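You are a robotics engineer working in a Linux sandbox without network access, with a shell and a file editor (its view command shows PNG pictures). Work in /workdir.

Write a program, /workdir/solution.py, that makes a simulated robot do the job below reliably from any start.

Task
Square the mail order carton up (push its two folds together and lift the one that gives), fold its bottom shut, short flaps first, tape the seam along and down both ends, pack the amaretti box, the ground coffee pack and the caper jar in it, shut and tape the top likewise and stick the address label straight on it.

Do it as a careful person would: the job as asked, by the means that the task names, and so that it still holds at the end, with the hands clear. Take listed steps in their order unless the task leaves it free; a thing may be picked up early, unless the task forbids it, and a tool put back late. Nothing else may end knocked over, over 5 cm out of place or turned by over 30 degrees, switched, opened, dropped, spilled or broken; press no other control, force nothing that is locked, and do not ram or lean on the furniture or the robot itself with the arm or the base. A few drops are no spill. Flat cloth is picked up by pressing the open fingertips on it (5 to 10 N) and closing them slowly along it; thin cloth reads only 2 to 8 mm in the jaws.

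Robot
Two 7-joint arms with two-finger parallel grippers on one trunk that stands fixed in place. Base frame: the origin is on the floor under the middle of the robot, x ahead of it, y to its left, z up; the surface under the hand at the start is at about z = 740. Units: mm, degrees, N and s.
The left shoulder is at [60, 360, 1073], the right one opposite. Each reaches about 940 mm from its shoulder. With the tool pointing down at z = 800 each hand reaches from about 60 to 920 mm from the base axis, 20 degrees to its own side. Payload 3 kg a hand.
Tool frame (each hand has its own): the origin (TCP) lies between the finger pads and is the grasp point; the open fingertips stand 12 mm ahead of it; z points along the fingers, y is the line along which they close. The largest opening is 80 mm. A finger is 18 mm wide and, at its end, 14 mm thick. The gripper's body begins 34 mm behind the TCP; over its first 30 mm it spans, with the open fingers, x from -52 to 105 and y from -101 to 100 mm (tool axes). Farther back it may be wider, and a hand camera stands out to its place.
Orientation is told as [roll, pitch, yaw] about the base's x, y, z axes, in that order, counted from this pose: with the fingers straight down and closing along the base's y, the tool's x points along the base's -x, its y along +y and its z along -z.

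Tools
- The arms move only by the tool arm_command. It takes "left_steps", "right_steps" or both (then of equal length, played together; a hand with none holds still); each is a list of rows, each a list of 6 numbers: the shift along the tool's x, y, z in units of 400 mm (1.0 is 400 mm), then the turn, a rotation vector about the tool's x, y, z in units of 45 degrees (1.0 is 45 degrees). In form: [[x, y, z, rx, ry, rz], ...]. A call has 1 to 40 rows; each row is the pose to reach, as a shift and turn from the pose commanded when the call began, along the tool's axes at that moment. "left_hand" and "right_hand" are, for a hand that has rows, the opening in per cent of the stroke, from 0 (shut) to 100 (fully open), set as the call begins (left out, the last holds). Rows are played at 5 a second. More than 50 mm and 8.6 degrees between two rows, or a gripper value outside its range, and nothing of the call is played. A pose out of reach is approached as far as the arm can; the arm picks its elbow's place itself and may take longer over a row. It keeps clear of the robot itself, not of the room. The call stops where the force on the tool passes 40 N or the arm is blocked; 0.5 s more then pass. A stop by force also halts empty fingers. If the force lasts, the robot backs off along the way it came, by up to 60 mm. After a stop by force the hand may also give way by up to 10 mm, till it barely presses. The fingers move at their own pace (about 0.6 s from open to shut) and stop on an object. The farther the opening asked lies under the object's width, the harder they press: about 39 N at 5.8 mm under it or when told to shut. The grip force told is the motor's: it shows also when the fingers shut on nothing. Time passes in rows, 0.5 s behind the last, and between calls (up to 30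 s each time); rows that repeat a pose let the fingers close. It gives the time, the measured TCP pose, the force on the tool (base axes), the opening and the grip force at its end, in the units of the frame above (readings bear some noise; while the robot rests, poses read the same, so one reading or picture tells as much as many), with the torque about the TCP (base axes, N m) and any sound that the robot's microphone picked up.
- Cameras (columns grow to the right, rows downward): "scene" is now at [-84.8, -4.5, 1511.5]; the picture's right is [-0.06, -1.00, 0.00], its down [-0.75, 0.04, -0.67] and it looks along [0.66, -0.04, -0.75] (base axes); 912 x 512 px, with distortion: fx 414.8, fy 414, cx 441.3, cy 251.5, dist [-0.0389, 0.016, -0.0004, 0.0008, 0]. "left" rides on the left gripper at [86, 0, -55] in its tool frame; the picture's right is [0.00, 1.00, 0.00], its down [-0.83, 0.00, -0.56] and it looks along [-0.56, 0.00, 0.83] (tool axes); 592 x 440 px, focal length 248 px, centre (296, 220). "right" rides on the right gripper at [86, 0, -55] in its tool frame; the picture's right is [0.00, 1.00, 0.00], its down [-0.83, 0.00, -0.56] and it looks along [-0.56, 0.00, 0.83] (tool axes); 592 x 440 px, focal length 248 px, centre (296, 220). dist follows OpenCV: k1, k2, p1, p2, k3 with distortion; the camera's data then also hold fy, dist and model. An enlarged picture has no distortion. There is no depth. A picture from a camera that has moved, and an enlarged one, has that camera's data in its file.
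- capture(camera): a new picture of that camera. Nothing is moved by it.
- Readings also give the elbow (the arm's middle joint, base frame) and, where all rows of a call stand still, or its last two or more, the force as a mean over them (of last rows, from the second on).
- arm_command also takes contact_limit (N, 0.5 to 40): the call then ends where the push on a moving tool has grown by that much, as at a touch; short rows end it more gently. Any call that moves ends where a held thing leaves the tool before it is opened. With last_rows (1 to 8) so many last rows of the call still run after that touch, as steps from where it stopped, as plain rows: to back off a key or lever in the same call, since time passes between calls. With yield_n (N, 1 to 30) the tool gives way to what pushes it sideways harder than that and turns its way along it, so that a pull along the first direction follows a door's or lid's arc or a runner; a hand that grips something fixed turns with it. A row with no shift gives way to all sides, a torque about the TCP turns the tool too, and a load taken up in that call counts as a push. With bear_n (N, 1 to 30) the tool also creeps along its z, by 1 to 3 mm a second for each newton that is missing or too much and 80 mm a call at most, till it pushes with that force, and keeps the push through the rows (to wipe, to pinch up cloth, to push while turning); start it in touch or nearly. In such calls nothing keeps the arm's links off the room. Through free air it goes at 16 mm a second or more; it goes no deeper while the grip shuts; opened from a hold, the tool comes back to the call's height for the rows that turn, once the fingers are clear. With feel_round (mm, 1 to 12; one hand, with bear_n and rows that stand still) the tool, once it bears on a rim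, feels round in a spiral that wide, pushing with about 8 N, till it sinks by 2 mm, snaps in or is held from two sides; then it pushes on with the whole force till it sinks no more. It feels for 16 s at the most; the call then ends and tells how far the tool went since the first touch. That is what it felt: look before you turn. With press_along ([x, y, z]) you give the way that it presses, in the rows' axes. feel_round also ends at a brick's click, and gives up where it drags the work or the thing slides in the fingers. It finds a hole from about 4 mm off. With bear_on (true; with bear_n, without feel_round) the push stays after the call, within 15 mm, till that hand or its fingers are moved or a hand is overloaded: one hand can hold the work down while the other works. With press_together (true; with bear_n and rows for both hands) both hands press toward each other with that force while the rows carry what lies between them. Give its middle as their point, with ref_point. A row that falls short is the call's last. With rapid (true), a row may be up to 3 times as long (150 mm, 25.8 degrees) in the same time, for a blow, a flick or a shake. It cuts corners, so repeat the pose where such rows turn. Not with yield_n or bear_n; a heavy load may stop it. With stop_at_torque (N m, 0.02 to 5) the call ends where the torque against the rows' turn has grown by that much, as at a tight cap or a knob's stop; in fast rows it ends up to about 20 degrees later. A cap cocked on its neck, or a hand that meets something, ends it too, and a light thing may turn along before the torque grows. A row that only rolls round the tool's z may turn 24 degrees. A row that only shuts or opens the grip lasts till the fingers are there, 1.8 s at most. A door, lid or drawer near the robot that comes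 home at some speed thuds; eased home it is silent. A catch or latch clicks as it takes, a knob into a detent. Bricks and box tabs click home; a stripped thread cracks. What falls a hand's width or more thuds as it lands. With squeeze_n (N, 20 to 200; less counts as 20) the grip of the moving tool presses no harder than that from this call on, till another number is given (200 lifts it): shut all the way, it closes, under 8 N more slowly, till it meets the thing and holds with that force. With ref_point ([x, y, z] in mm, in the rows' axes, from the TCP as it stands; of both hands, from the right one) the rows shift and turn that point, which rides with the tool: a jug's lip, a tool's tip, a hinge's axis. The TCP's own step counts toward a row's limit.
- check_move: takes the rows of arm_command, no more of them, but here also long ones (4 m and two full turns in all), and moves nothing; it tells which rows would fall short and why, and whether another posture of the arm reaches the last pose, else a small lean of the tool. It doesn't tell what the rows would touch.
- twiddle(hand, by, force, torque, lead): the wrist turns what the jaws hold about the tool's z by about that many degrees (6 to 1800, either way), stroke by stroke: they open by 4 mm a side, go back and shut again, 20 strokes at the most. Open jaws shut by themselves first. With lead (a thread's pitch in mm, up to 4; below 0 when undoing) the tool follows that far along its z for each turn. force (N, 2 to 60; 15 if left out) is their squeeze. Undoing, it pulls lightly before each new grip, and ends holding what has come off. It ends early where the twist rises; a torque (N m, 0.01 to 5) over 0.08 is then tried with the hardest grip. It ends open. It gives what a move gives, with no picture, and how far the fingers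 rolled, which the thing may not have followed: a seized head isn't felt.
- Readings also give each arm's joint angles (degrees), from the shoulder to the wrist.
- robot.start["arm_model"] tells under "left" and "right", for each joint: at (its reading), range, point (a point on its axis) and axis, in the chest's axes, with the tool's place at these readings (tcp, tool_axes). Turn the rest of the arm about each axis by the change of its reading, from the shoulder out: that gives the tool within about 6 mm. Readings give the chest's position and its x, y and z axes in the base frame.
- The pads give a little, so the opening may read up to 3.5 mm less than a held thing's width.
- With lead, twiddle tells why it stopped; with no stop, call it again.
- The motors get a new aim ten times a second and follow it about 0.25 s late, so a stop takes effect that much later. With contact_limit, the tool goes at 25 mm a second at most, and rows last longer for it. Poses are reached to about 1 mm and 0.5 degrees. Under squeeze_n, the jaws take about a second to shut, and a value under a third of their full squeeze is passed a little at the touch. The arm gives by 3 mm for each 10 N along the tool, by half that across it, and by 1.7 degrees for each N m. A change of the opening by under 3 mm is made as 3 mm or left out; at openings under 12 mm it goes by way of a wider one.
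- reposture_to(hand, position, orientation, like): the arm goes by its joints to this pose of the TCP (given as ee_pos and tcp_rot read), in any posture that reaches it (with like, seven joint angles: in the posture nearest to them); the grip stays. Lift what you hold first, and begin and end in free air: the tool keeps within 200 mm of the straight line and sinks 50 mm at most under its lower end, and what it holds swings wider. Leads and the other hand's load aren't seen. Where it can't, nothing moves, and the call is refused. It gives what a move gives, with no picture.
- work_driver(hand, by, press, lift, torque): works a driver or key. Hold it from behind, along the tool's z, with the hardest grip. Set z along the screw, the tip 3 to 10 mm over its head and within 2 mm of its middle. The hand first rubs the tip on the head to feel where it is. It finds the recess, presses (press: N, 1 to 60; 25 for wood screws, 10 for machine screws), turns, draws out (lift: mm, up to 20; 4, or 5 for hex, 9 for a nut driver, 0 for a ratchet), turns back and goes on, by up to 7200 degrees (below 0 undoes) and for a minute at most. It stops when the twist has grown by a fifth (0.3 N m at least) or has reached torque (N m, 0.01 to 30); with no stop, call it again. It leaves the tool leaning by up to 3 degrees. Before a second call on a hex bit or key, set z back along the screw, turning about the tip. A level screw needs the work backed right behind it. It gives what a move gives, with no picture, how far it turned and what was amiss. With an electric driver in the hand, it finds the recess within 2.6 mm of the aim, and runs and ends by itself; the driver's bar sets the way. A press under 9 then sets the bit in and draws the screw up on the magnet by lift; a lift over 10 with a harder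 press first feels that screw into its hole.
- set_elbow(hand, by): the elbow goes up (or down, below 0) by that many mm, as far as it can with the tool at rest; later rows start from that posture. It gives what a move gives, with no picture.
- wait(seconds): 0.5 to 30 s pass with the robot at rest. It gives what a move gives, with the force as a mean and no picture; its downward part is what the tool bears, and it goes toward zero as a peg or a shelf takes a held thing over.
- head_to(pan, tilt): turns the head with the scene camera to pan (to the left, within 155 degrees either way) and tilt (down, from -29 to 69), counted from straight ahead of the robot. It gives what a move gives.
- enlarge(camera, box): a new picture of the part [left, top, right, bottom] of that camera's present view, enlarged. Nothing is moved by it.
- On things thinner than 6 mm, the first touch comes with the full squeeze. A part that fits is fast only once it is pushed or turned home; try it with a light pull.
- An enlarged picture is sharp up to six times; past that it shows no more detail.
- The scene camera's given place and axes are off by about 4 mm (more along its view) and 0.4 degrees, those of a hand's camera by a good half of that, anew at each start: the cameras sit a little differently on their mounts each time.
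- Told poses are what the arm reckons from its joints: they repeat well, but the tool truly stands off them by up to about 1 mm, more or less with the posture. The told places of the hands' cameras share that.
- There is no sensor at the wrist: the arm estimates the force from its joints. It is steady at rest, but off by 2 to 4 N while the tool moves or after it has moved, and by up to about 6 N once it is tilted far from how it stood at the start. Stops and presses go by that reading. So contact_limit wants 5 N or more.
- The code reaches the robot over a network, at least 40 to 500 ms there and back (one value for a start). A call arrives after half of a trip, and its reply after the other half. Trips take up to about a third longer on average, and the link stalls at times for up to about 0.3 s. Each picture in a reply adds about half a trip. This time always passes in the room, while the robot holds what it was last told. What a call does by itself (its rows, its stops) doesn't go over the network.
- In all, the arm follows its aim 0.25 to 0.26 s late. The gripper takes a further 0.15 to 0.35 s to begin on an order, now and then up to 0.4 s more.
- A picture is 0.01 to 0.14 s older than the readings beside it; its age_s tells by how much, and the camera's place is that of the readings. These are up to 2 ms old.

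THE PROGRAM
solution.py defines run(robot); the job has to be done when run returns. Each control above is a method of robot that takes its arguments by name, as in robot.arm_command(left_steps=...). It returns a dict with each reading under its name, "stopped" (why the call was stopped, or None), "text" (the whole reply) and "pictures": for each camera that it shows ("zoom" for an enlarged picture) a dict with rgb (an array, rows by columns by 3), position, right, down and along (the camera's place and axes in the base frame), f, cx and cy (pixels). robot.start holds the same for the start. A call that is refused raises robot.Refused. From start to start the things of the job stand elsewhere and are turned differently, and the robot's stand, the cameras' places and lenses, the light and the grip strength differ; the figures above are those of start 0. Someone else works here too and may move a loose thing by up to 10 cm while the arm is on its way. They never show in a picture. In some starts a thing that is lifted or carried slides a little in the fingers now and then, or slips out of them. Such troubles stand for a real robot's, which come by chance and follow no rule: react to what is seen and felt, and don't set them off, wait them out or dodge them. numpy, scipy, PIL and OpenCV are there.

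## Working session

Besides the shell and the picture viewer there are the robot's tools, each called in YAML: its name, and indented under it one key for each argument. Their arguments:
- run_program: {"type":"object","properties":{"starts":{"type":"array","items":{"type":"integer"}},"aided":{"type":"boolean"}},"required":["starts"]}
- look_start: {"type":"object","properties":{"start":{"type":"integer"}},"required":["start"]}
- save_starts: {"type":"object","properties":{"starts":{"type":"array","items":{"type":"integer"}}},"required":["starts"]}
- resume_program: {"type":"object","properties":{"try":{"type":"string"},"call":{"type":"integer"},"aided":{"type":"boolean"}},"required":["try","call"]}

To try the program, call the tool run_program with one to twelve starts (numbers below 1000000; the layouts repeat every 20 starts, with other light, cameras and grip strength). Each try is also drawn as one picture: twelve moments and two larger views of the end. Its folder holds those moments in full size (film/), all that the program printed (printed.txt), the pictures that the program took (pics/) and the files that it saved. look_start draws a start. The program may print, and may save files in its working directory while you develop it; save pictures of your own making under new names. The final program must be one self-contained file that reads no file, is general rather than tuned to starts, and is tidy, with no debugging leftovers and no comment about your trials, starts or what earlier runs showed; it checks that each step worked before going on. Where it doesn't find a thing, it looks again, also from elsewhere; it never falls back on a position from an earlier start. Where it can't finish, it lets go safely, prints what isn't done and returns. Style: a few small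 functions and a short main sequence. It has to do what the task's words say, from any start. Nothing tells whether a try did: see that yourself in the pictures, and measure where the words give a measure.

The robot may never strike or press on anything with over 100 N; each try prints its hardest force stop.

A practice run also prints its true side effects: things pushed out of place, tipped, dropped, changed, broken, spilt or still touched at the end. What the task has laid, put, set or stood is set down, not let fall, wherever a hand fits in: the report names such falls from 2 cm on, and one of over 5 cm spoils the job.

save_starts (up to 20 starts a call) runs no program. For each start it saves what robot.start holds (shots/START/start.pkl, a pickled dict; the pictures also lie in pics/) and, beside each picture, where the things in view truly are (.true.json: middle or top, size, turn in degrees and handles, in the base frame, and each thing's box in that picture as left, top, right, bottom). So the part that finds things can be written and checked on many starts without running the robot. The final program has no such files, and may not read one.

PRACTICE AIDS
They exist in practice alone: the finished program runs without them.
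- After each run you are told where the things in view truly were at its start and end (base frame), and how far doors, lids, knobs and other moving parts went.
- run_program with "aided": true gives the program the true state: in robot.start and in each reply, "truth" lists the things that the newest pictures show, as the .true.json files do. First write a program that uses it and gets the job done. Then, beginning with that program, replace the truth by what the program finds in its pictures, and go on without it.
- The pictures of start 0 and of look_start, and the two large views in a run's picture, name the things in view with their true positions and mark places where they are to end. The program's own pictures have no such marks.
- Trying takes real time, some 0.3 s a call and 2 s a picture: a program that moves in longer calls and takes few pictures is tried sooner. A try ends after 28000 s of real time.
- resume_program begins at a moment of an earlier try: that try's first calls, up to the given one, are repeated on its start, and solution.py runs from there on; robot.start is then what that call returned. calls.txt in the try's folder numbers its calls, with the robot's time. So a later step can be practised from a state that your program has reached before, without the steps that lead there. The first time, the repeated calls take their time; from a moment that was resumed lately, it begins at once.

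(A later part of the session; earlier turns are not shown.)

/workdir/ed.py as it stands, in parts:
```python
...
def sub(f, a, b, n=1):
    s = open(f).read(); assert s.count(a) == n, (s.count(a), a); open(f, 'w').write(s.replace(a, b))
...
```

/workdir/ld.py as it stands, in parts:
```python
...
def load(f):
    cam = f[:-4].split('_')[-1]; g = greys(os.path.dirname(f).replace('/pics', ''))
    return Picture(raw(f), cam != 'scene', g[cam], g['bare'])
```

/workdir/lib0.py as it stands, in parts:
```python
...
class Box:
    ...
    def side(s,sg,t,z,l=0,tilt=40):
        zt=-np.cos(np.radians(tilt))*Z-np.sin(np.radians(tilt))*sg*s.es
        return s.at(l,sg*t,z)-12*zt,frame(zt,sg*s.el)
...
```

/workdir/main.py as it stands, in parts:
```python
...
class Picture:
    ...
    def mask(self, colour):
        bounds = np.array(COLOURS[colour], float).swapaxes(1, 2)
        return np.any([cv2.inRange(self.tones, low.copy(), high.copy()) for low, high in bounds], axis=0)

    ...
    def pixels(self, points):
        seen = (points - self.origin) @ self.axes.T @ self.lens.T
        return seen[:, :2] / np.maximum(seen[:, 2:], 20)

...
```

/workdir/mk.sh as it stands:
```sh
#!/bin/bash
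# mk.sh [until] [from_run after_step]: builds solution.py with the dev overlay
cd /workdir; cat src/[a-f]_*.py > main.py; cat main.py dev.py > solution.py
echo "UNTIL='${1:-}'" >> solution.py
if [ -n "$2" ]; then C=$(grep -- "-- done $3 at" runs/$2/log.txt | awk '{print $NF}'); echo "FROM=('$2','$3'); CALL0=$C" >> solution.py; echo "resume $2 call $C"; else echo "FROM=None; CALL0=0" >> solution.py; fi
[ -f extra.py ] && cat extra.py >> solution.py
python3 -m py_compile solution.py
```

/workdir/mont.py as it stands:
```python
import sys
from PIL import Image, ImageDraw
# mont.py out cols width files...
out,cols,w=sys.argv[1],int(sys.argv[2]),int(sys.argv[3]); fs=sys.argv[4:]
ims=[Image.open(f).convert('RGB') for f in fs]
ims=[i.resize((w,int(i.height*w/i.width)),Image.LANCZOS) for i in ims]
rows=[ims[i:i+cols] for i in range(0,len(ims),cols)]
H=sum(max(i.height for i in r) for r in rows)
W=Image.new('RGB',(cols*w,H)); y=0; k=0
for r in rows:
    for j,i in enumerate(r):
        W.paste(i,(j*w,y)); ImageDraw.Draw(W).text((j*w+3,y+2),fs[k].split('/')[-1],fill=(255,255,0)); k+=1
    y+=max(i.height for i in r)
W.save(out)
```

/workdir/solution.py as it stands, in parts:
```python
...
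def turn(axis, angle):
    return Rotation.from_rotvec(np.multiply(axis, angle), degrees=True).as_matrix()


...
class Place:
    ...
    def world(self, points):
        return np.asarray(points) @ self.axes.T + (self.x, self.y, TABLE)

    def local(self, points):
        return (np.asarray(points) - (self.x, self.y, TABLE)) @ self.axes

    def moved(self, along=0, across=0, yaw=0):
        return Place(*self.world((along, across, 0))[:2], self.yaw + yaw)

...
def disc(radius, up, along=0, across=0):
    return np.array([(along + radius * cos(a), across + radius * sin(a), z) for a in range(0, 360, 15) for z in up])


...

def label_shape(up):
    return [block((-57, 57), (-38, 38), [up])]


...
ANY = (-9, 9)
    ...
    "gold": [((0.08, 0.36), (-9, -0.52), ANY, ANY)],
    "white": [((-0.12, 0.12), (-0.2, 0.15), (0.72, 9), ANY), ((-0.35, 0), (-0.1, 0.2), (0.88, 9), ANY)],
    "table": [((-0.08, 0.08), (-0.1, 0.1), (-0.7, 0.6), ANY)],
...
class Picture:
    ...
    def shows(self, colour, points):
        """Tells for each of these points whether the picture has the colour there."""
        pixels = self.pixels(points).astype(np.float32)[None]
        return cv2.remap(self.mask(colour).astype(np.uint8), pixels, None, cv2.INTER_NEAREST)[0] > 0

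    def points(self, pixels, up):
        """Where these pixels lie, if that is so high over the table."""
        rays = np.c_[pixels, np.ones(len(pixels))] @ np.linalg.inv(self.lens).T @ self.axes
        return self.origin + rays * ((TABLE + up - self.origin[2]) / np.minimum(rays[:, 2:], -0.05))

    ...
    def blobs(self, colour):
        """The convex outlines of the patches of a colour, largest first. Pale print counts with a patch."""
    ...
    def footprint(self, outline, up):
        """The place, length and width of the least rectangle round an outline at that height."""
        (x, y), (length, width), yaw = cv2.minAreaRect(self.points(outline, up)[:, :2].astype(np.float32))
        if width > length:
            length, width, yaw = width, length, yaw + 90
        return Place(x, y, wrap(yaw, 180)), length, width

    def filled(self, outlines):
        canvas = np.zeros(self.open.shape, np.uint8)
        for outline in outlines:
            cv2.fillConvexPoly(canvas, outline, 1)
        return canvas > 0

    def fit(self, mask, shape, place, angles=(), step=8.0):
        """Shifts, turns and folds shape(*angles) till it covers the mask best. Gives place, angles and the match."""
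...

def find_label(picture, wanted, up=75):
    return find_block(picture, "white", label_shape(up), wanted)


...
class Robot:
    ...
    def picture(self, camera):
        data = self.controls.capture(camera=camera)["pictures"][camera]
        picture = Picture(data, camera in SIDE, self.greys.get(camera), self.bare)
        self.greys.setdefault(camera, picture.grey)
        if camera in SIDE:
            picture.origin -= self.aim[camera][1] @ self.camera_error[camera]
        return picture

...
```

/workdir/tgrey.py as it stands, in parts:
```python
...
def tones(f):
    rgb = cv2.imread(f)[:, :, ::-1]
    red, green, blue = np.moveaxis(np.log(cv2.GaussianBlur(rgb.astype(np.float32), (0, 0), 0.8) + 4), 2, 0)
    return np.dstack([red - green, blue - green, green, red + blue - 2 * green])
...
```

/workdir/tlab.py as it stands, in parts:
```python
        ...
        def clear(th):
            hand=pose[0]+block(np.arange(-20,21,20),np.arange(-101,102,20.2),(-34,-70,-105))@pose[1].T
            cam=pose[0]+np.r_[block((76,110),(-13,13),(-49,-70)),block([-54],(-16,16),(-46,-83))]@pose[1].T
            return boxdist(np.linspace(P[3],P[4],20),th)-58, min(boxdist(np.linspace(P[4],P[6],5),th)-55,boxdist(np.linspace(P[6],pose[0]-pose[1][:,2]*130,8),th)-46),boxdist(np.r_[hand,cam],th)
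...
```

View /workdir/v/m1.png

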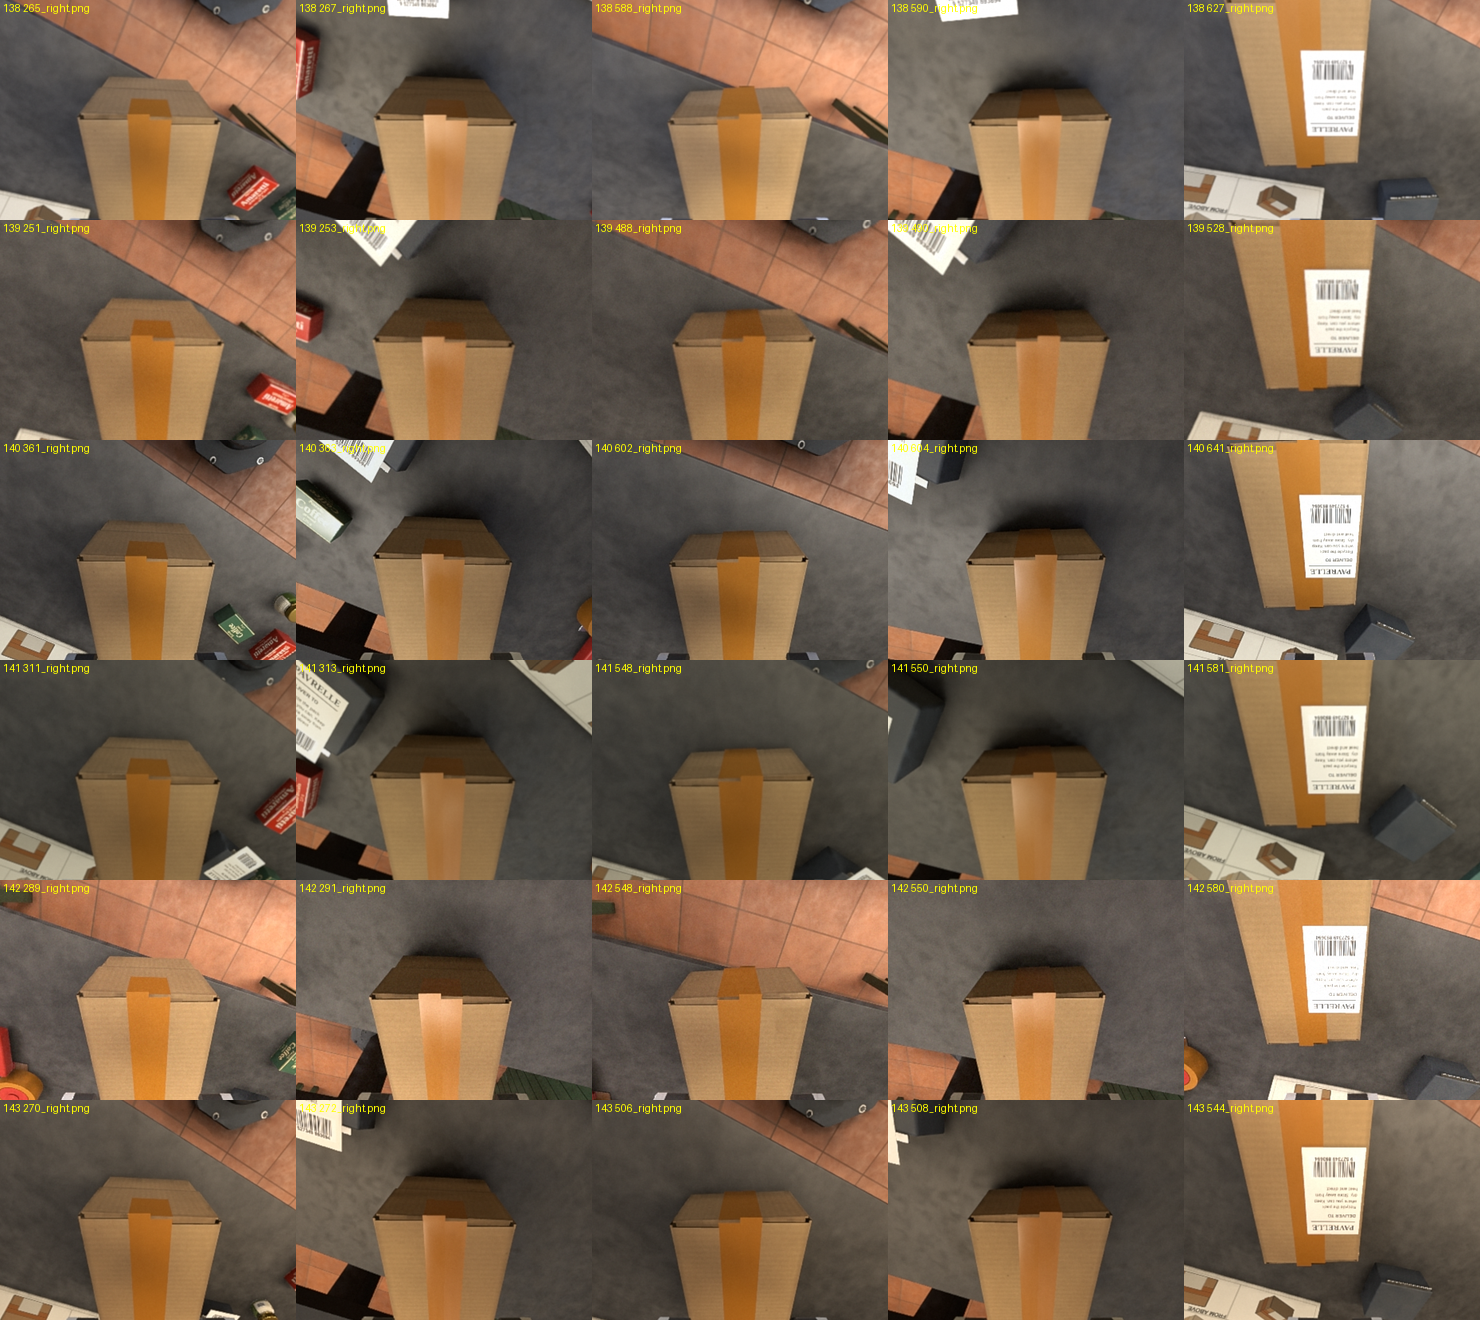

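View /workdir/v/m2.png

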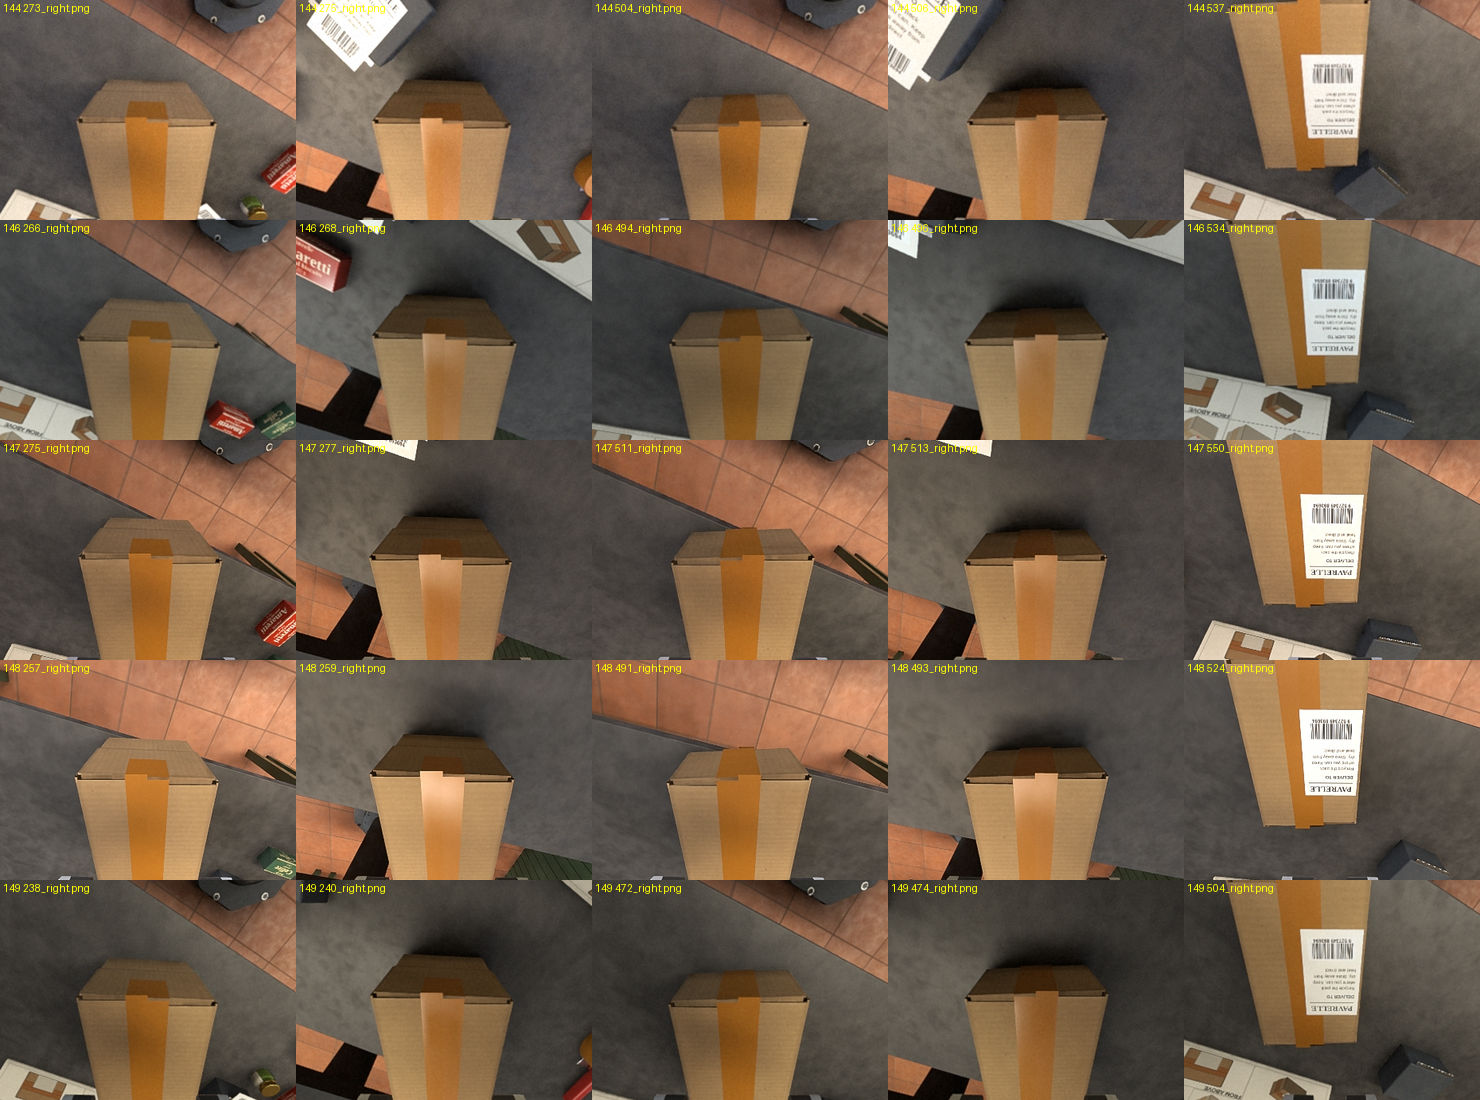

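```bash
cd /workdir; cp main.py final_111.py; echo; cat dev.py | head -150
```

```text
# ================================================================ development overlay
import json as _json, pickle as _pickle, time as _time, traceback as _tb
np.set_printoptions(precision=1, suppress=True, linewidth=200)
_log = open('log.txt', 'w')
def _p(*a): print(*a, file=_log, flush=True)
class _Spy:
    def __init__(s, c):
        s.c = c; s.start = c.start; s.n = 0; s.T = {}; s.pics = {}; s.Refused = c.Refused; s.note(c.start); s.n = CALL0; s.last = c.start
    def note(s, r):
        s.n += 1
        if r.get('pictures'):
            s.now = {t['name'].replace('mail order carton ', ''): t for t in r.get('truth') or []}
            s.T.update(s.now); s.pics[s.n] = s.now
        return r
    def __getattr__(s, name):
        def call(**kw):
            r = s.note(getattr(s.c, name)(**kw))
            if name in ('arm_command', 'wait', 'reposture_to', 'set_elbow'):
                s.last = r
                hs = [h for h in SIDE if h + '_steps' in kw or h == kw.get('hand')] or list(SIDE)
                fr = [f for f in _tb.extract_stack()[:-1] if f.name not in ('call', 'play', 'move', 'shift', 'both', 'grip', 'force', 'roll', '_pu', 'push_long_flaps', 'carry_good', '__enter__', '__exit__', 'push', '_play', 'press')][-1]
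                _p('[%d] %s:%d t=%.0f' % (s.n, fr.name + '-REPOSTURE' * (name == 'reposture_to'), fr.lineno, r['clock']), ' | '.join('%s p%s r%s F%s T%s o%.1f g%d e%d' % (h[0], np.array(r[h + '_ee_pos']), np.array(r[h + '_tcp_rot']).round().astype(int), np.array(r[h + '_ft_force']), (100 * np.array(r[h + '_ft_torque'])).round().astype(int), r[h + '_opening'], r[h + '_finger_force'], r[h + '_elbow'][2]) for h in hs), np.round(r[hs[0] + '_joint angles']).astype(int) if fr.name in ('rest', 'hold_long_flaps') else '', (r['stopped'] or '')[:120])
            elif name in ('capture', 'enlarge'):
                _p('[%d] picture %s' % (s.n, kw['camera']), s.carton(s.now), s.gun(s.now))
                d = dict(list(r['pictures'].values())[-1] if name == 'enlarge' else r['pictures'][kw['camera']]); f = 'p%03d_%s' % (s.n, kw['camera'])
                cv2.imwrite(f + '.png', d.pop('rgb')[:, :, 2::-1]); _json.dump(d, open(f + '.json', 'w'), default=lambda v: np.asarray(v).tolist())
            return r
        return call
    def gun(s, T):
        t = T.get('red tape gun')
        return 'gun%s y%d t%d h%s' % (t['centre'], t['yaw'], t['tilt'], t['handles'][0]) if t and t['centre'][2] > 775 else ''
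    def carton(s, T):
        o = ['%s=%d' % (''.join(w[0] for w in n.split()), t['now']) for n, t in sorted(T.items()) if 'now' in t]
        if 'left wall' in T and 'right wall' in T:
            a, b = (np.array(T[k]['centre']) for k in ('left wall', 'right wall')); d = a - b
            o.append('C%s yaw %.1f' % ((a + b) / 2, wrap(np.degrees(np.arctan2(d[1], d[0])), 180, 45)))
        elif 'inside' in T: o.append('I%s %s' % (T['inside']['top'], T['inside']['yaw']))
        return ' '.join(o)
_fit = Picture.fit
_search = search
def search(finder, what, robot, hand, near, up):
    found = _search(finder, what, robot, hand, near, up)
    t = robot.controls.now.get({'label': 'address label', 'tape gun': 'red tape gun', 'flat carton': 'mail order carton'}.get(what, what))
    p = found[0] if isinstance(found, tuple) else found
    e = ''
    if t:
        q = Place(*t['centre'][:2], t['yaw']).moved(75 * (what == 'flat carton')); e = 'err %.1f %.1f %.1f' % (p.x - q.x, p.y - q.y, wrap(p.yaw - q.yaw, 90))
    _p('   saw %s (%.1f %.1f %.1f)' % (what, p.x, p.y, p.yaw), found[1] if isinstance(found, tuple) else '', e, 'match %.2f' % Picture.last_match)
    return found
def _fit2(s, *a, **k):
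    r = _fit(s, *a, **k); Picture.last_match = r[2]; Picture.last = r[0]; return r
Picture.fit = _fit2; Picture.last_match = 0
def run(controls):
    spy = _Spy(controls)
    robot = Robot(spy); t0 = _time.time(); names = [s.__name__ for s in STEPS]; name = 'survey'
    try:
        if FROM:
            import glob as _glob
            for c in ('scene', 'left', 'right'):
                f = sorted(_glob.glob('/workdir/runs/%s/pics/*_%s.png' % (FROM[0], c)))[1:2]
                if f:
                    d = _json.load(open(f[0][:-4] + '.json')); d['rgb'] = cv2.imread(f[0])[:, :, ::-1]; d.setdefault('f', d.get('fx'))
                    p = Picture(d, c != 'scene', None, robot.bare); robot.greys[c] = p.grey
                    if c == 'scene': robot.bare = robot.bare[p.shows('table', robot.bare)]
            d = _pickle.load(open('/workdir/runs/%s/after_%s.pkl' % (FROM[0], FROM[1]), 'rb'))
            P = lambda v: Place(*v) if isinstance(v, tuple) else {k: P(x) for k, x in v.items()} if isinstance(v, dict) else v
            robot.camera_error = d.pop('camera_error', robot.camera_error); d.pop('dropped_gun', None)
            bench = Bench(**{k: P(v) for k, v in d.items()})
        else: bench = attempt(survey, robot); _p('camera error', robot.camera_error[RIGHT], 'front', bench.front)
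        for step in STEPS[names.index(FROM[1]) + 1 if FROM else 0:]:
            name = step.__name__; _p('==', name)
            DO(step, robot, bench)
            U = lambda v: (v.x, v.y, v.yaw) if isinstance(v, Place) else {k: U(x) for k, x in v.items()} if isinstance(v, dict) else v
            _pickle.dump({'camera_error': robot.camera_error, **{k: U(v) for k, v in vars(bench).items()}}, open('after_%s.pkl' % name, 'wb'))
            if name == 'make_room': _p('   spot', bench.spot, 'taping', bench.taping)
            _p('-- done', name, 'at call', spy.n)
            if name == UNTIL: break
        print('reached', name, 'call', spy.n)
    except Exception as e:
        _p(_tb.format_exc()); print('FAILED in', name, 'call', spy.n, repr(e)[:200])
        try: robot.picture('scene')
        except Exception: pass
    _json.dump(spy.pics, open('truth.json', 'w'))
    print('clock', spy.last['clock'], 'real %.0f s' % (_time.time() - t0))
def DO(step, robot, bench): attempt(step, robot, bench) if RETRY else step(robot, bench)
RETRY = True
_let_go = Robot.let_go
def _lg(s):
    _p('!! TROUBLE', _tb.format_exc().strip().split('\n')[-1][:200]); s.picture('scene'); _let_go(s)
Robot.let_go = _lg
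_share = Picture.shows
def _sh(s, c, p):
    v = _share(s, c, p); _p('   shows %s %.2f (%d)' % (c, v.mean(), v.sum())); return v
Picture.shows = _sh
_hold = hold_long_flaps
def hold_long_flaps(robot, bench):
    try: _hold(robot, bench)
    finally: _p('   held at (%.1f %.1f %.1f) match %.2f' % (Picture.last.x, Picture.last.y, Picture.last.yaw, Picture.last_match))
_push = Roller.push
def _pu(s, place, outward):
    v = _push(s, place, outward); _p('   push %.1f at' % v, place, s.felt); return v
Roller.push = _pu
def tape_bottom(robot, bench): tape_seam(robot, bench)
def tape_top(robot, bench): tape_seam(robot, bench)
STEPS = STEPS[:6] + (tape_bottom,) + STEPS[7:11] + (tape_top,) + STEPS[12:]
```

```bash
cd /workdir; ls runs/111_start145/pics/*_left.png | tail -40 | tr '\n' ' '; echo; sed -n '395,420p' runs/111_start145/calls.txt; cat ld.py
```

```text
runs/111_start145/pics/352_left.png runs/111_start145/pics/359_left.png runs/111_start145/pics/370_left.png runs/111_start145/pics/372_left.png runs/111_start145/pics/379_left.png runs/111_start145/pics/392_left.png runs/111_start145/pics/394_left.png runs/111_start145/pics/396_left.png runs/111_start145/pics/398_left.png runs/111_start145/pics/401_left.png runs/111_start145/pics/403_left.png runs/111_start145/pics/405_left.png runs/111_start145/pics/413_left.png runs/111_start145/pics/415_left.png runs/111_start145/pics/417_left.png runs/111_start145/pics/419_left.png runs/111_start145/pics/421_left.png runs/111_start145/pics/423_left.png runs/111_start145/pics/425_left.png runs/111_start145/pics/434_left.png runs/111_start145/pics/436_left.png runs/111_start145/pics/438_left.png runs/111_start145/pics/440_left.png runs/111_start145/pics/442_left.png runs/111_start145/pics/444_left.png runs/111_start145/pics/446_left.png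 runs/111_start145/pics/455_left.png runs/111_start145/pics/457_left.png runs/111_start145/pics/459_left.png runs/111_start145/pics/461_left.png runs/111_start145/pics/463_left.png runs/111_start145/pics/465_left.png runs/111_start145/pics/467_left.png runs/111_start145/pics/475_left.png runs/111_start145/pics/477_left.png runs/111_start145/pics/479_left.png runs/111_start145/pics/481_left.png runs/111_start145/pics/483_left.png runs/111_start145/pics/485_left.png runs/111_start145/pics/488_left.png 
395 853.0 s arm_command
396 853.2 s capture
397 856.6 s arm_command
398 858.7 s arm_command
399 861.0 s arm_command
400 863.0 s arm_command
401 866.6 s arm_command
402 867.9 s arm_command
403 869.9 s arm_command
404 870.1 s capture
405 871.7 s arm_command
406 872.0 s capture
407 873.6 s arm_command
408 873.9 s capture
409 875.8 s arm_command
410 876.0 s capture
411 877.5 s arm_command
412 877.7 s capture
413 880.5 s arm_command
414 880.8 s capture
415 884.4 s arm_command
416 884.6 s capture
417 887.1 s arm_command
418 889.3 s arm_command
419 891.6 s arm_command
420 893.5 s arm_command
import json, os, glob, cv2, numpy as np
from main import *
np.set_printoptions(precision=2, suppress=True, linewidth=200)
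def raw(f):
    d = json.load(open(f[:-4] + '.json')); d['rgb'] = cv2.imread(f)[:, :, ::-1]; d.setdefault('f', d.get('fx')); return d
BARE = block(range(450, 950, 15), range(-700, 450, 15), [TABLE])
_g = {}
def first(run, cam):
    fs = sorted(glob.glob('%s/pics/*_%s.png' % (run, cam)))
    return fs[1] if len(fs) > 1 else fs[0]
def greys(run):
    if run not in _g:
        s = Picture(raw(first(run, 'scene')), False, None, BARE); bare = BARE[s.shows('table', BARE)]
        _g[run] = {'scene': s.grey, 'bare': bare}
        for cam in SIDE:
            try: _g[run][cam] = Picture(raw(first(run, cam)), True, None, bare).grey
            except Trouble: _g[run][cam] = None
    return _g[run]
def load(f):
    cam = f[:-4].split('_')[-1]; g = greys(os.path.dirname(f).replace('/pics', ''))
    return Picture(raw(f), cam != 'scene', g[cam], g['bare'])
```

```bash
cd /workdir; P=runs/111_start145/pics; python3 mont.py v/m.png 3 500 $P/379_left.png $P/392_left.png $P/394_left.png $P/396_left.png $P/398_left.png $P/401_left.png $P/403_left.png $P/405_left.png $P/413_left.png; sed -n '355,384p' runs/111_start145/calls.txt | tr '\n' ';'; echo; grep -l "caper jar" runs/*/printed.txt | tr '\n' ' '; echo; grep -h -B1 "TROUBLE.*left the tool" runs/*/log.txt | grep -E "carrying|lower_into|park_good|set_down" | cut -c1-150 | tail -30
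```

```text
355 790.3 s arm_command;356 790.5 s capture;357 794.1 s arm_command;358 796.1 s arm_command;359 798.9 s arm_command;360 800.8 s arm_command;361 804.6 s arm_command;362 806.0 s arm_command;363 807.9 s arm_command;364 808.1 s capture;365 809.6 s arm_command;366 809.9 s capture;367 811.5 s arm_command;368 811.8 s capture;369 813.7 s arm_command;370 813.9 s capture;371 815.4 s arm_command;372 815.6 s capture;373 817.7 s arm_command;374 817.9 s capture;375 820.8 s arm_command;376 821.0 s capture;377 823.9 s arm_command;378 825.9 s arm_command;379 828.6 s arm_command;380 830.6 s arm_command;381 834.4 s arm_command;382 835.7 s arm_command;383 837.6 s arm_command;384 837.9 s capture;
runs/035_start9/printed.txt runs/036_start9/printed.txt runs/037_start9/printed.txt runs/038_start9/printed.txt runs/065_start1/printed.txt runs/073_start22/printed.txt runs/073_start38/printed.txt runs/084_start34/printed.txt runs/088_start47/printed.txt runs/103_start117/printed.txt runs/103_start126/printed.txt runs/103_start127/printed.txt runs/111_start145/printed.txt 
[19] park_good:702 t=38 l p[547.8 -54.9 879.3] r[  0   0 -45] F[-0.4 -0.9  0.1] T[ 22 -12   4] o23.8 g0 e1306 
[37] carrying:793 t=76 l p[ 534.6 -122.6  810.9] r[  0   0 -57] F[-0.7  0.8 -0.6] T[ 0 -4  3] o41.4 g0 e1248  
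[303] carrying:793 t=656 l p[427.2 280.8 809.9] r[0 0 1] F[0.8 1.2 0.7] T[-21  16   2] o41.4 g0 e1374  
[310] carrying:806 t=703 l p[575.8 183.1 833.8] r[  0   0 -42] F[ 0.7 -0.4 -0.2] T[-7 22  0] o35.4 g0 e1333  stopped in row 1 (left hand): the held th
```

View /workdir/v/m.png

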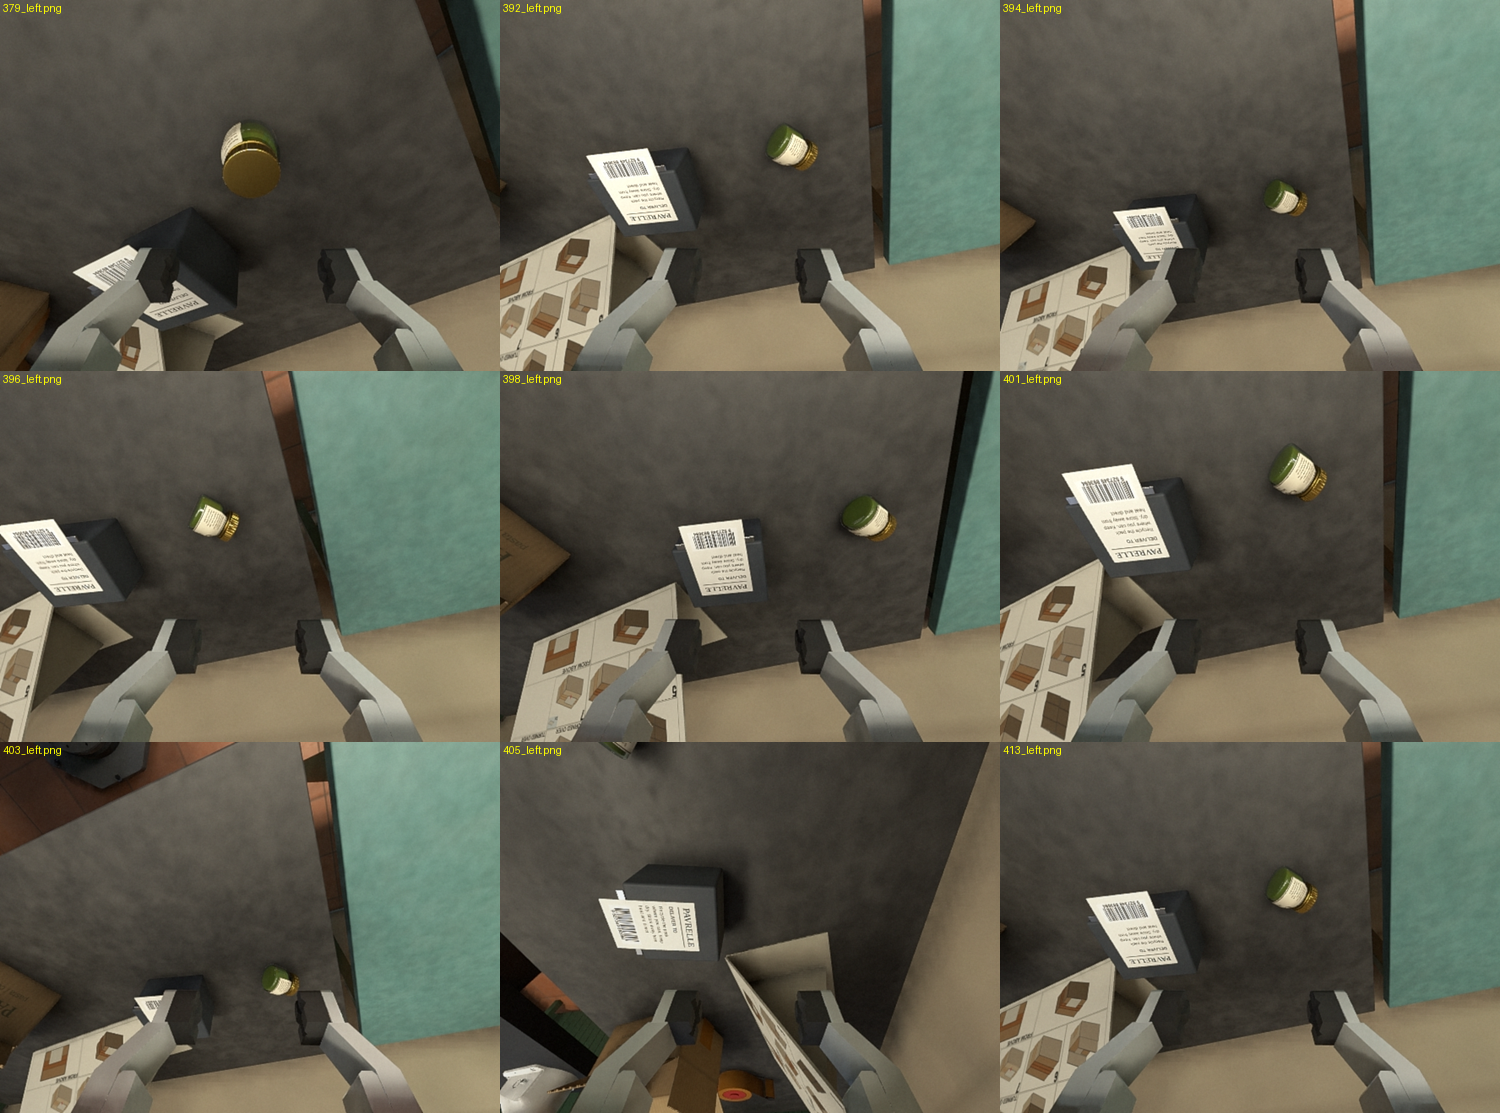

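```bash
cd /workdir
cat > tjar.py <<'E'
from ld import *
import sys
P='runs/111_start145/pics/%d_left.png'
tiles=[]
for n in (392,394,396,398,401,379):
    p=load(P%n); rgb=cv2.imread(P%n)
    c=p.pixels(np.array([[727,413,766.]]))[0] if n!=379 else np.array([298,190])
    x,y=c.astype(int); sl=np.s_[max(y-55,0):max(y-55,0)+110,x-55:x+55]
    t=p.tones[sl]
    def g(v,lo,hi): return cv2.applyColorMap(np.clip((v-lo)/(hi-lo)*255,0,255).astype(np.uint8),cv2.COLORMAP_JET)
    row=[rgb[sl],g(t[...,0],-.4,.4),g(t[...,1],-1,.2),g(t[...,2],-1,1.5),np.dstack([p.mask('gold')[sl]*255]*3).astype(np.uint8)]
    tiles.append(cv2.resize(np.hstack(row),None,fx=2,fy=2,interpolation=cv2.INTER_NEAREST))
cv2.imwrite('v/m.png',np.vstack(tiles))
E
python3 tjar.py
```

```text
(no output)
```

View /workdir/v/m.png

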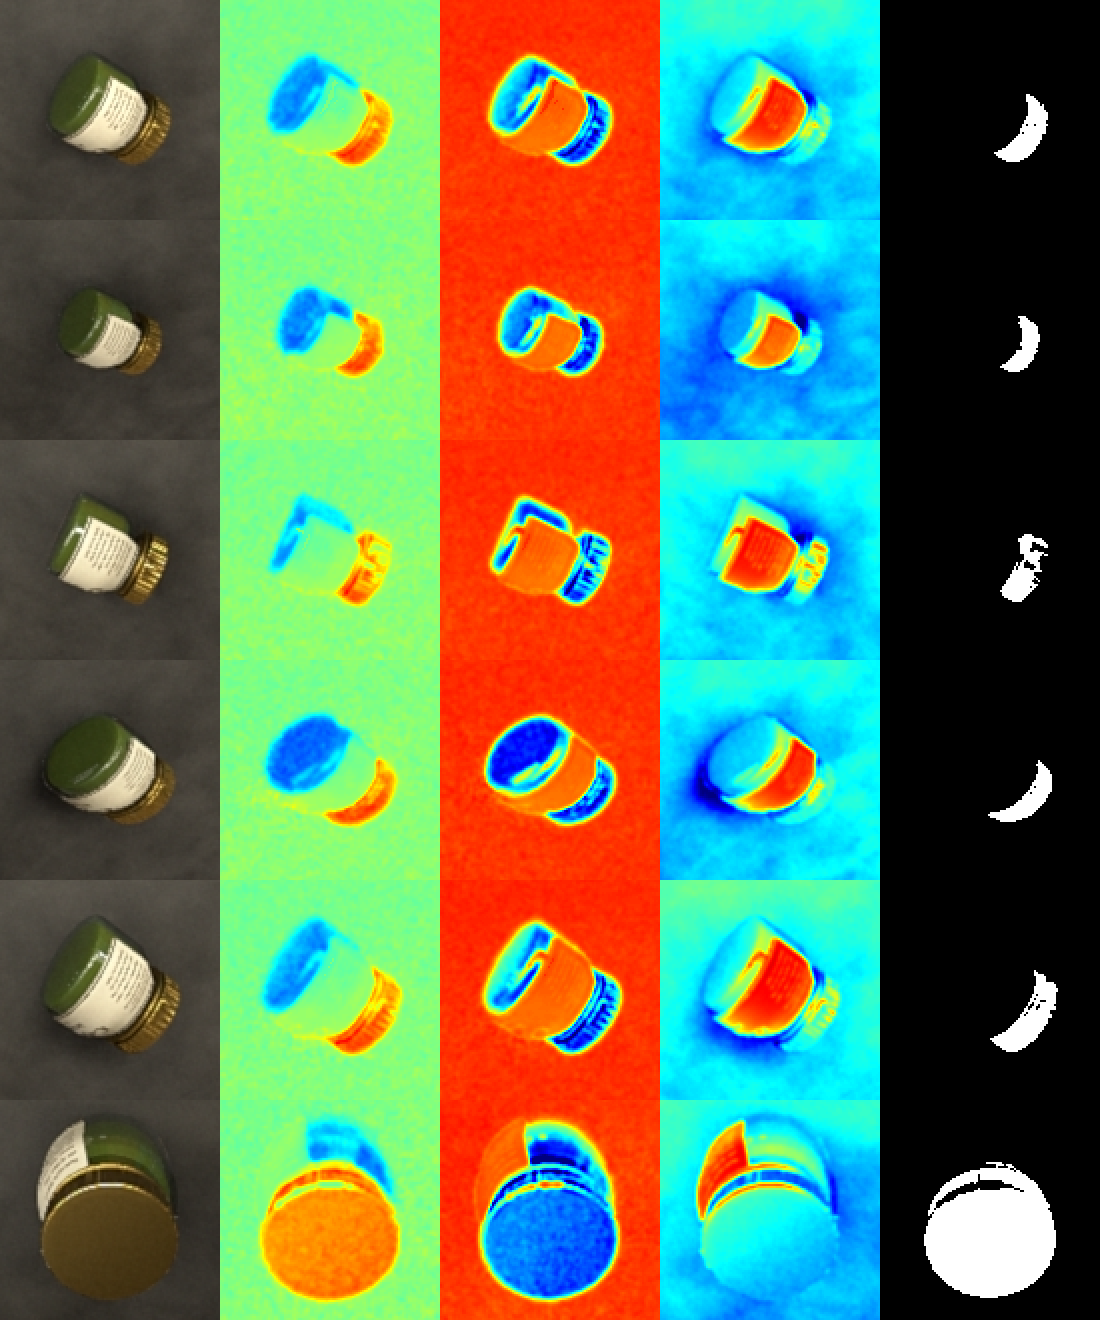

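```bash
cd /workdir; cat ed.py; python3 - <<'E'
from ed import *
sub(G,'''def label_shape(up):''','''def jar_shape(tip):
    """The jar's body and lid, upright or tipped ahead onto its side."""
    parts = disc(26, (-29, 12)), disc(19.5, (21, 30))
    return [part @ turn(Y, -tip) + (26 if tip else 30) * Z for part in parts]


def label_shape(up):''')
sub(V,'''    "white": [''','''    "jar": [(ANY, (-9, -0.25), ANY, ANY), (ANY, ANY, (0.6, 9), ANY)],
    "white": [''')
sub(V,'''def find_label(picture''','''def find_lying_jar(picture, wanted):
    """The middle of the jar, heading for its lid; None unless it lies on its side."""
    for outline in picture.blobs("jar"):
        place, length, width = picture.footprint(outline, 28)
        mask = picture.filled([outline])
        lid = np.argwhere(mask & picture.mask("gold"))[:, ::-1]
        if wanted(place) and 45 < width and length < 95 and len(lid) > 0.06 * mask.sum():
            along, across, _ = place.local(picture.points(lid, 32)).mean(axis=0)
            guess = place.moved(yaw=np.degrees(np.arctan2(across, along)))
            lying, _, match = picture.fit(mask, jar_shape_lying, guess)
            standing, _, rival = picture.fit(mask, lambda: jar_shape(0), guess)
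            gold = picture.shows("gold", standing.world(disc(12, [60]))).mean()
            DBG.append((round(lying.x), round(lying.y), round(guess.yaw), round(lying.yaw), round(match,2), round(rival,2), round(gold,2), round(len(lid)/mask.sum(),2)))
    return None
DBG=[]
jar_shape_lying=lambda: jar_shape(90)


def find_label(picture''')
E
./mk.sh; cp final_111.py solution.py; cat > tjar.py <<'E'
from ld import *
import sys, main
def test(f,wanted=lambda p:True):
    main.DBG.clear(); find_lying_jar(load(f),wanted); return list(main.DBG)
for n in (379,392,394,396,398,401,403,405,413): print(n,test('runs/111_start145/pics/%d_left.png'%n))
out=[]
for run in sorted(glob.glob('runs/111_start1*')):
    if run.endswith('145'): continue
    for f in sorted(glob.glob(run+'/pics/*_left.png'))[1:]:
        for r in test(f,lambda p: 380<p.x<900 and -300<p.y<470): out.append((r,f))
print(len(out))
for r,f in sorted(out,key=lambda o:o[0][6])[:25]: print(r,f)
print()
for r,f in sorted(out,key=lambda o:o[0][5]-o[0][4])[:10]: print(r,f)
E
python3 tjar.py
```

```text
V, M, P, E, F, G = ['/workdir/src/%s.py' % n for n in ('b_vision', 'c_motion', 'd_plan', 'e_steps', 'f_main', 'a_geometry')]
def sub(f, a, b, n=1):
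    s = open(f).read(); assert s.count(a) == n, (s.count(a), a); open(f, 'w').write(s.replace(a, b))
def cut(f, a, b, new):
    s = open(f).read(); i = s.index(a); j = s.index(b, i + 1) if b else len(s); open(f, 'w').write(s[:i] + new + s[j:])
379 [(678, 363, -23, -36, np.float64(0.86), np.float64(0.94), np.float64(1.0), np.float64(0.63))]
392 [(729, 413, 47, 42, np.float64(0.91), np.float64(0.76), np.float64(0.25), np.float64(0.17))]
394 [(730, 411, 55, 38, np.float64(0.92), np.float64(0.69), np.float64(0.21), np.float64(0.15))]
396 [(728, 411, 50, 39, np.float64(0.86), np.float64(0.7), np.float64(0.0), np.float64(0.17))]
398 [(729, 414, 37, 37, np.float64(0.9), np.float64(0.9), np.float64(0.5), np.float64(0.14))]
401 [(729, 412, 42, 39, np.float64(0.9), np.float64(0.78), np.float64(0.38), np.float64(0.18))]
403 [(731, 408, 66, 51, np.float64(0.92), np.float64(0.79), np.float64(0.0), np.float64(0.14))]
405 []
413 [(728, 412, 47, 43, np.float64(0.92), np.float64(0.77), np.float64(0.33), np.float64(0.16))]
49
(735, 207, 174, 174, np.float64(0.0), np.float64(0.0), np.float64(0.0), np.float64(0.82)) runs/111_start146/pics/332_left.png
(593, 248, 43, 91, np.float64(0.83), np.float64(0.91), np.float64(0.0), np.float64(0.09)) runs/111_start148/pics/295_left.png
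(720, 182, 79, 132, np.float64(0.86), np.float64(0.94), np.float64(0.04), np.float64(0.14)) runs/111_start138/pics/350_left.png
(467, 165, -21, -7, np.float64(0.75), np.float64(0.85), np.float64(0.04), np.float64(0.11)) runs/111_start140/pics/398_left.png
(727, 181, -23, -24, np.float64(0.89), np.float64(0.9), np.float64(0.71), np.float64(0.42)) runs/111_start138/pics/324_left.png
(608, 209, -60, -68, np.float64(0.81), np.float64(0.91), np.float64(0.71), np.float64(0.46)) runs/111_start143/pics/328_left.png
(582, 178, -73, -73, np.float64(0.81), np.float64(0.86), np.float64(0.75), np.float64(0.5)) runs/111_start149/pics/276_left.png
(625, 227, 31, 34, np.float64(0.85), np.float64(0.86), np.float64(0.79), np.float64(0.55)) runs/111_start143/pics/056_left.png
(729, 190, 4, 4, np.float64(0.81), np.float64(0.81), np.float64(0.96), np.float64(0.5)) runs/111_start138/pics/303_left.png
(602, 173, -22, -48, np.float64(0.86), np.float64(0.94), np.float64(0.96), np.float64(0.54)) runs/111_start144/pics/357_left.png
(707, 213, 19, 22, np.float64(0.84), np.float64(0.86), np.float64(0.96), np.float64(0.52)) runs/111_start146/pics/047_left.png
(723, 196, 43, 47, np.float64(0.84), np.float64(0.85), np.float64(1.0), np.float64(0.49)) runs/111_start138/pics/038_left.png
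(722, 186, -7, -6, np.float64(0.79), np.float64(0.96), np.float64(1.0), np.float64(0.56)) runs/111_start138/pics/344_left.png
(721, 181, -31, -29, np.float64(0.81), np.float64(0.94), np.float64(1.0), np.float64(0.54)) runs/111_start138/pics/352_left.png
(545, 242, 40, 40, np.float64(0.82), np.float64(0.91), np.float64(1.0), np.float64(0.58)) runs/111_start139/pics/289_left.png
(544, 234, -26, -19, np.float64(0.79), np.float64(0.93), np.float64(1.0), np.float64(0.62)) runs/111_start139/pics/330_left.png
(544, 232, -52, -57, np.float64(0.84), np.float64(0.94), np.float64(1.0), np.float64(0.63)) runs/111_start139/pics/336_left.png
(464, 177, 27, 42, np.float64(0.72), np.float64(0.81), np.float64(1.0), np.float64(0.63)) runs/111_start140/pics/015_left.png
(466, 167, -32, -38, np.float64(0.75), np.float64(0.9), np.float64(1.0), np.float64(0.59)) runs/111_start140/pics/459_left.png
(466, 164, -38, -41, np.float64(0.83), np.float64(0.9), np.float64(1.0), np.float64(0.62)) runs/111_start140/pics/466_left.png
(402, 226, 75, 72, np.float64(0.81), np.float64(0.92), np.float64(1.0), np.float64(0.62)) runs/111_start141/pics/349_left.png
(404, 219, 5, 6, np.float64(0.77), np.float64(0.93), np.float64(1.0), np.float64(0.65)) runs/111_start141/pics/389_left.png
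(409, 214, -42, -40, np.float64(0.85), np.float64(0.93), np.float64(1.0), np.float64(0.64)) runs/111_start141/pics/396_left.png
(641, 299, 61, 60, np.float64(0.84), np.float64(0.88), np.float64(1.0), np.float64(0.57)) runs/111_start142/pics/015_left.png
(642, 298, 52, 51, np.float64(0.82), np.float64(0.91), np.float64(1.0), np.float64(0.57)) runs/111_start142/pics/347_left.png

(729, 190, 4, 4, np.float64(0.81), np.float64(0.81), np.float64(0.96), np.float64(0.5)) runs/111_start138/pics/303_left.png
(735, 207, 174, 174, np.float64(0.0), np.float64(0.0), np.float64(0.0), np.float64(0.82)) runs/111_start146/pics/332_left.png
(723, 196, 43, 47, np.float64(0.84), np.float64(0.85), np.float64(1.0), np.float64(0.49)) runs/111_start138/pics/038_left.png
(727, 181, -23, -24, np.float64(0.89), np.float64(0.9), np.float64(0.71), np.float64(0.42)) runs/111_start138/pics/324_left.png
(625, 227, 31, 34, np.float64(0.85), np.float64(0.86), np.float64(0.79), np.float64(0.55)) runs/111_start143/pics/056_left.png
(707, 209, -8, -11, np.float64(0.85), np.float64(0.86), np.float64(1.0), np.float64(0.49)) runs/111_start146/pics/326_left.png
(707, 213, 19, 22, np.float64(0.84), np.float64(0.86), np.float64(0.96), np.float64(0.52)) runs/111_start146/pics/047_left.png
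(778, 137, -41, -45, np.float64(0.91), np.float64(0.93), np.float64(1.0), np.float64(0.47)) runs/111_start147/pics/333_left.png
(586, 186, -29, -20, np.float64(0.88), np.float64(0.9), np.float64(1.0), np.float64(0.49)) runs/111_start149/pics/297_left.png
(621, 209, -37, -37, np.float64(0.89), np.float64(0.92), np.float64(1.0), np.float64(0.57)) runs/111_start143/pics/355_left.png
```

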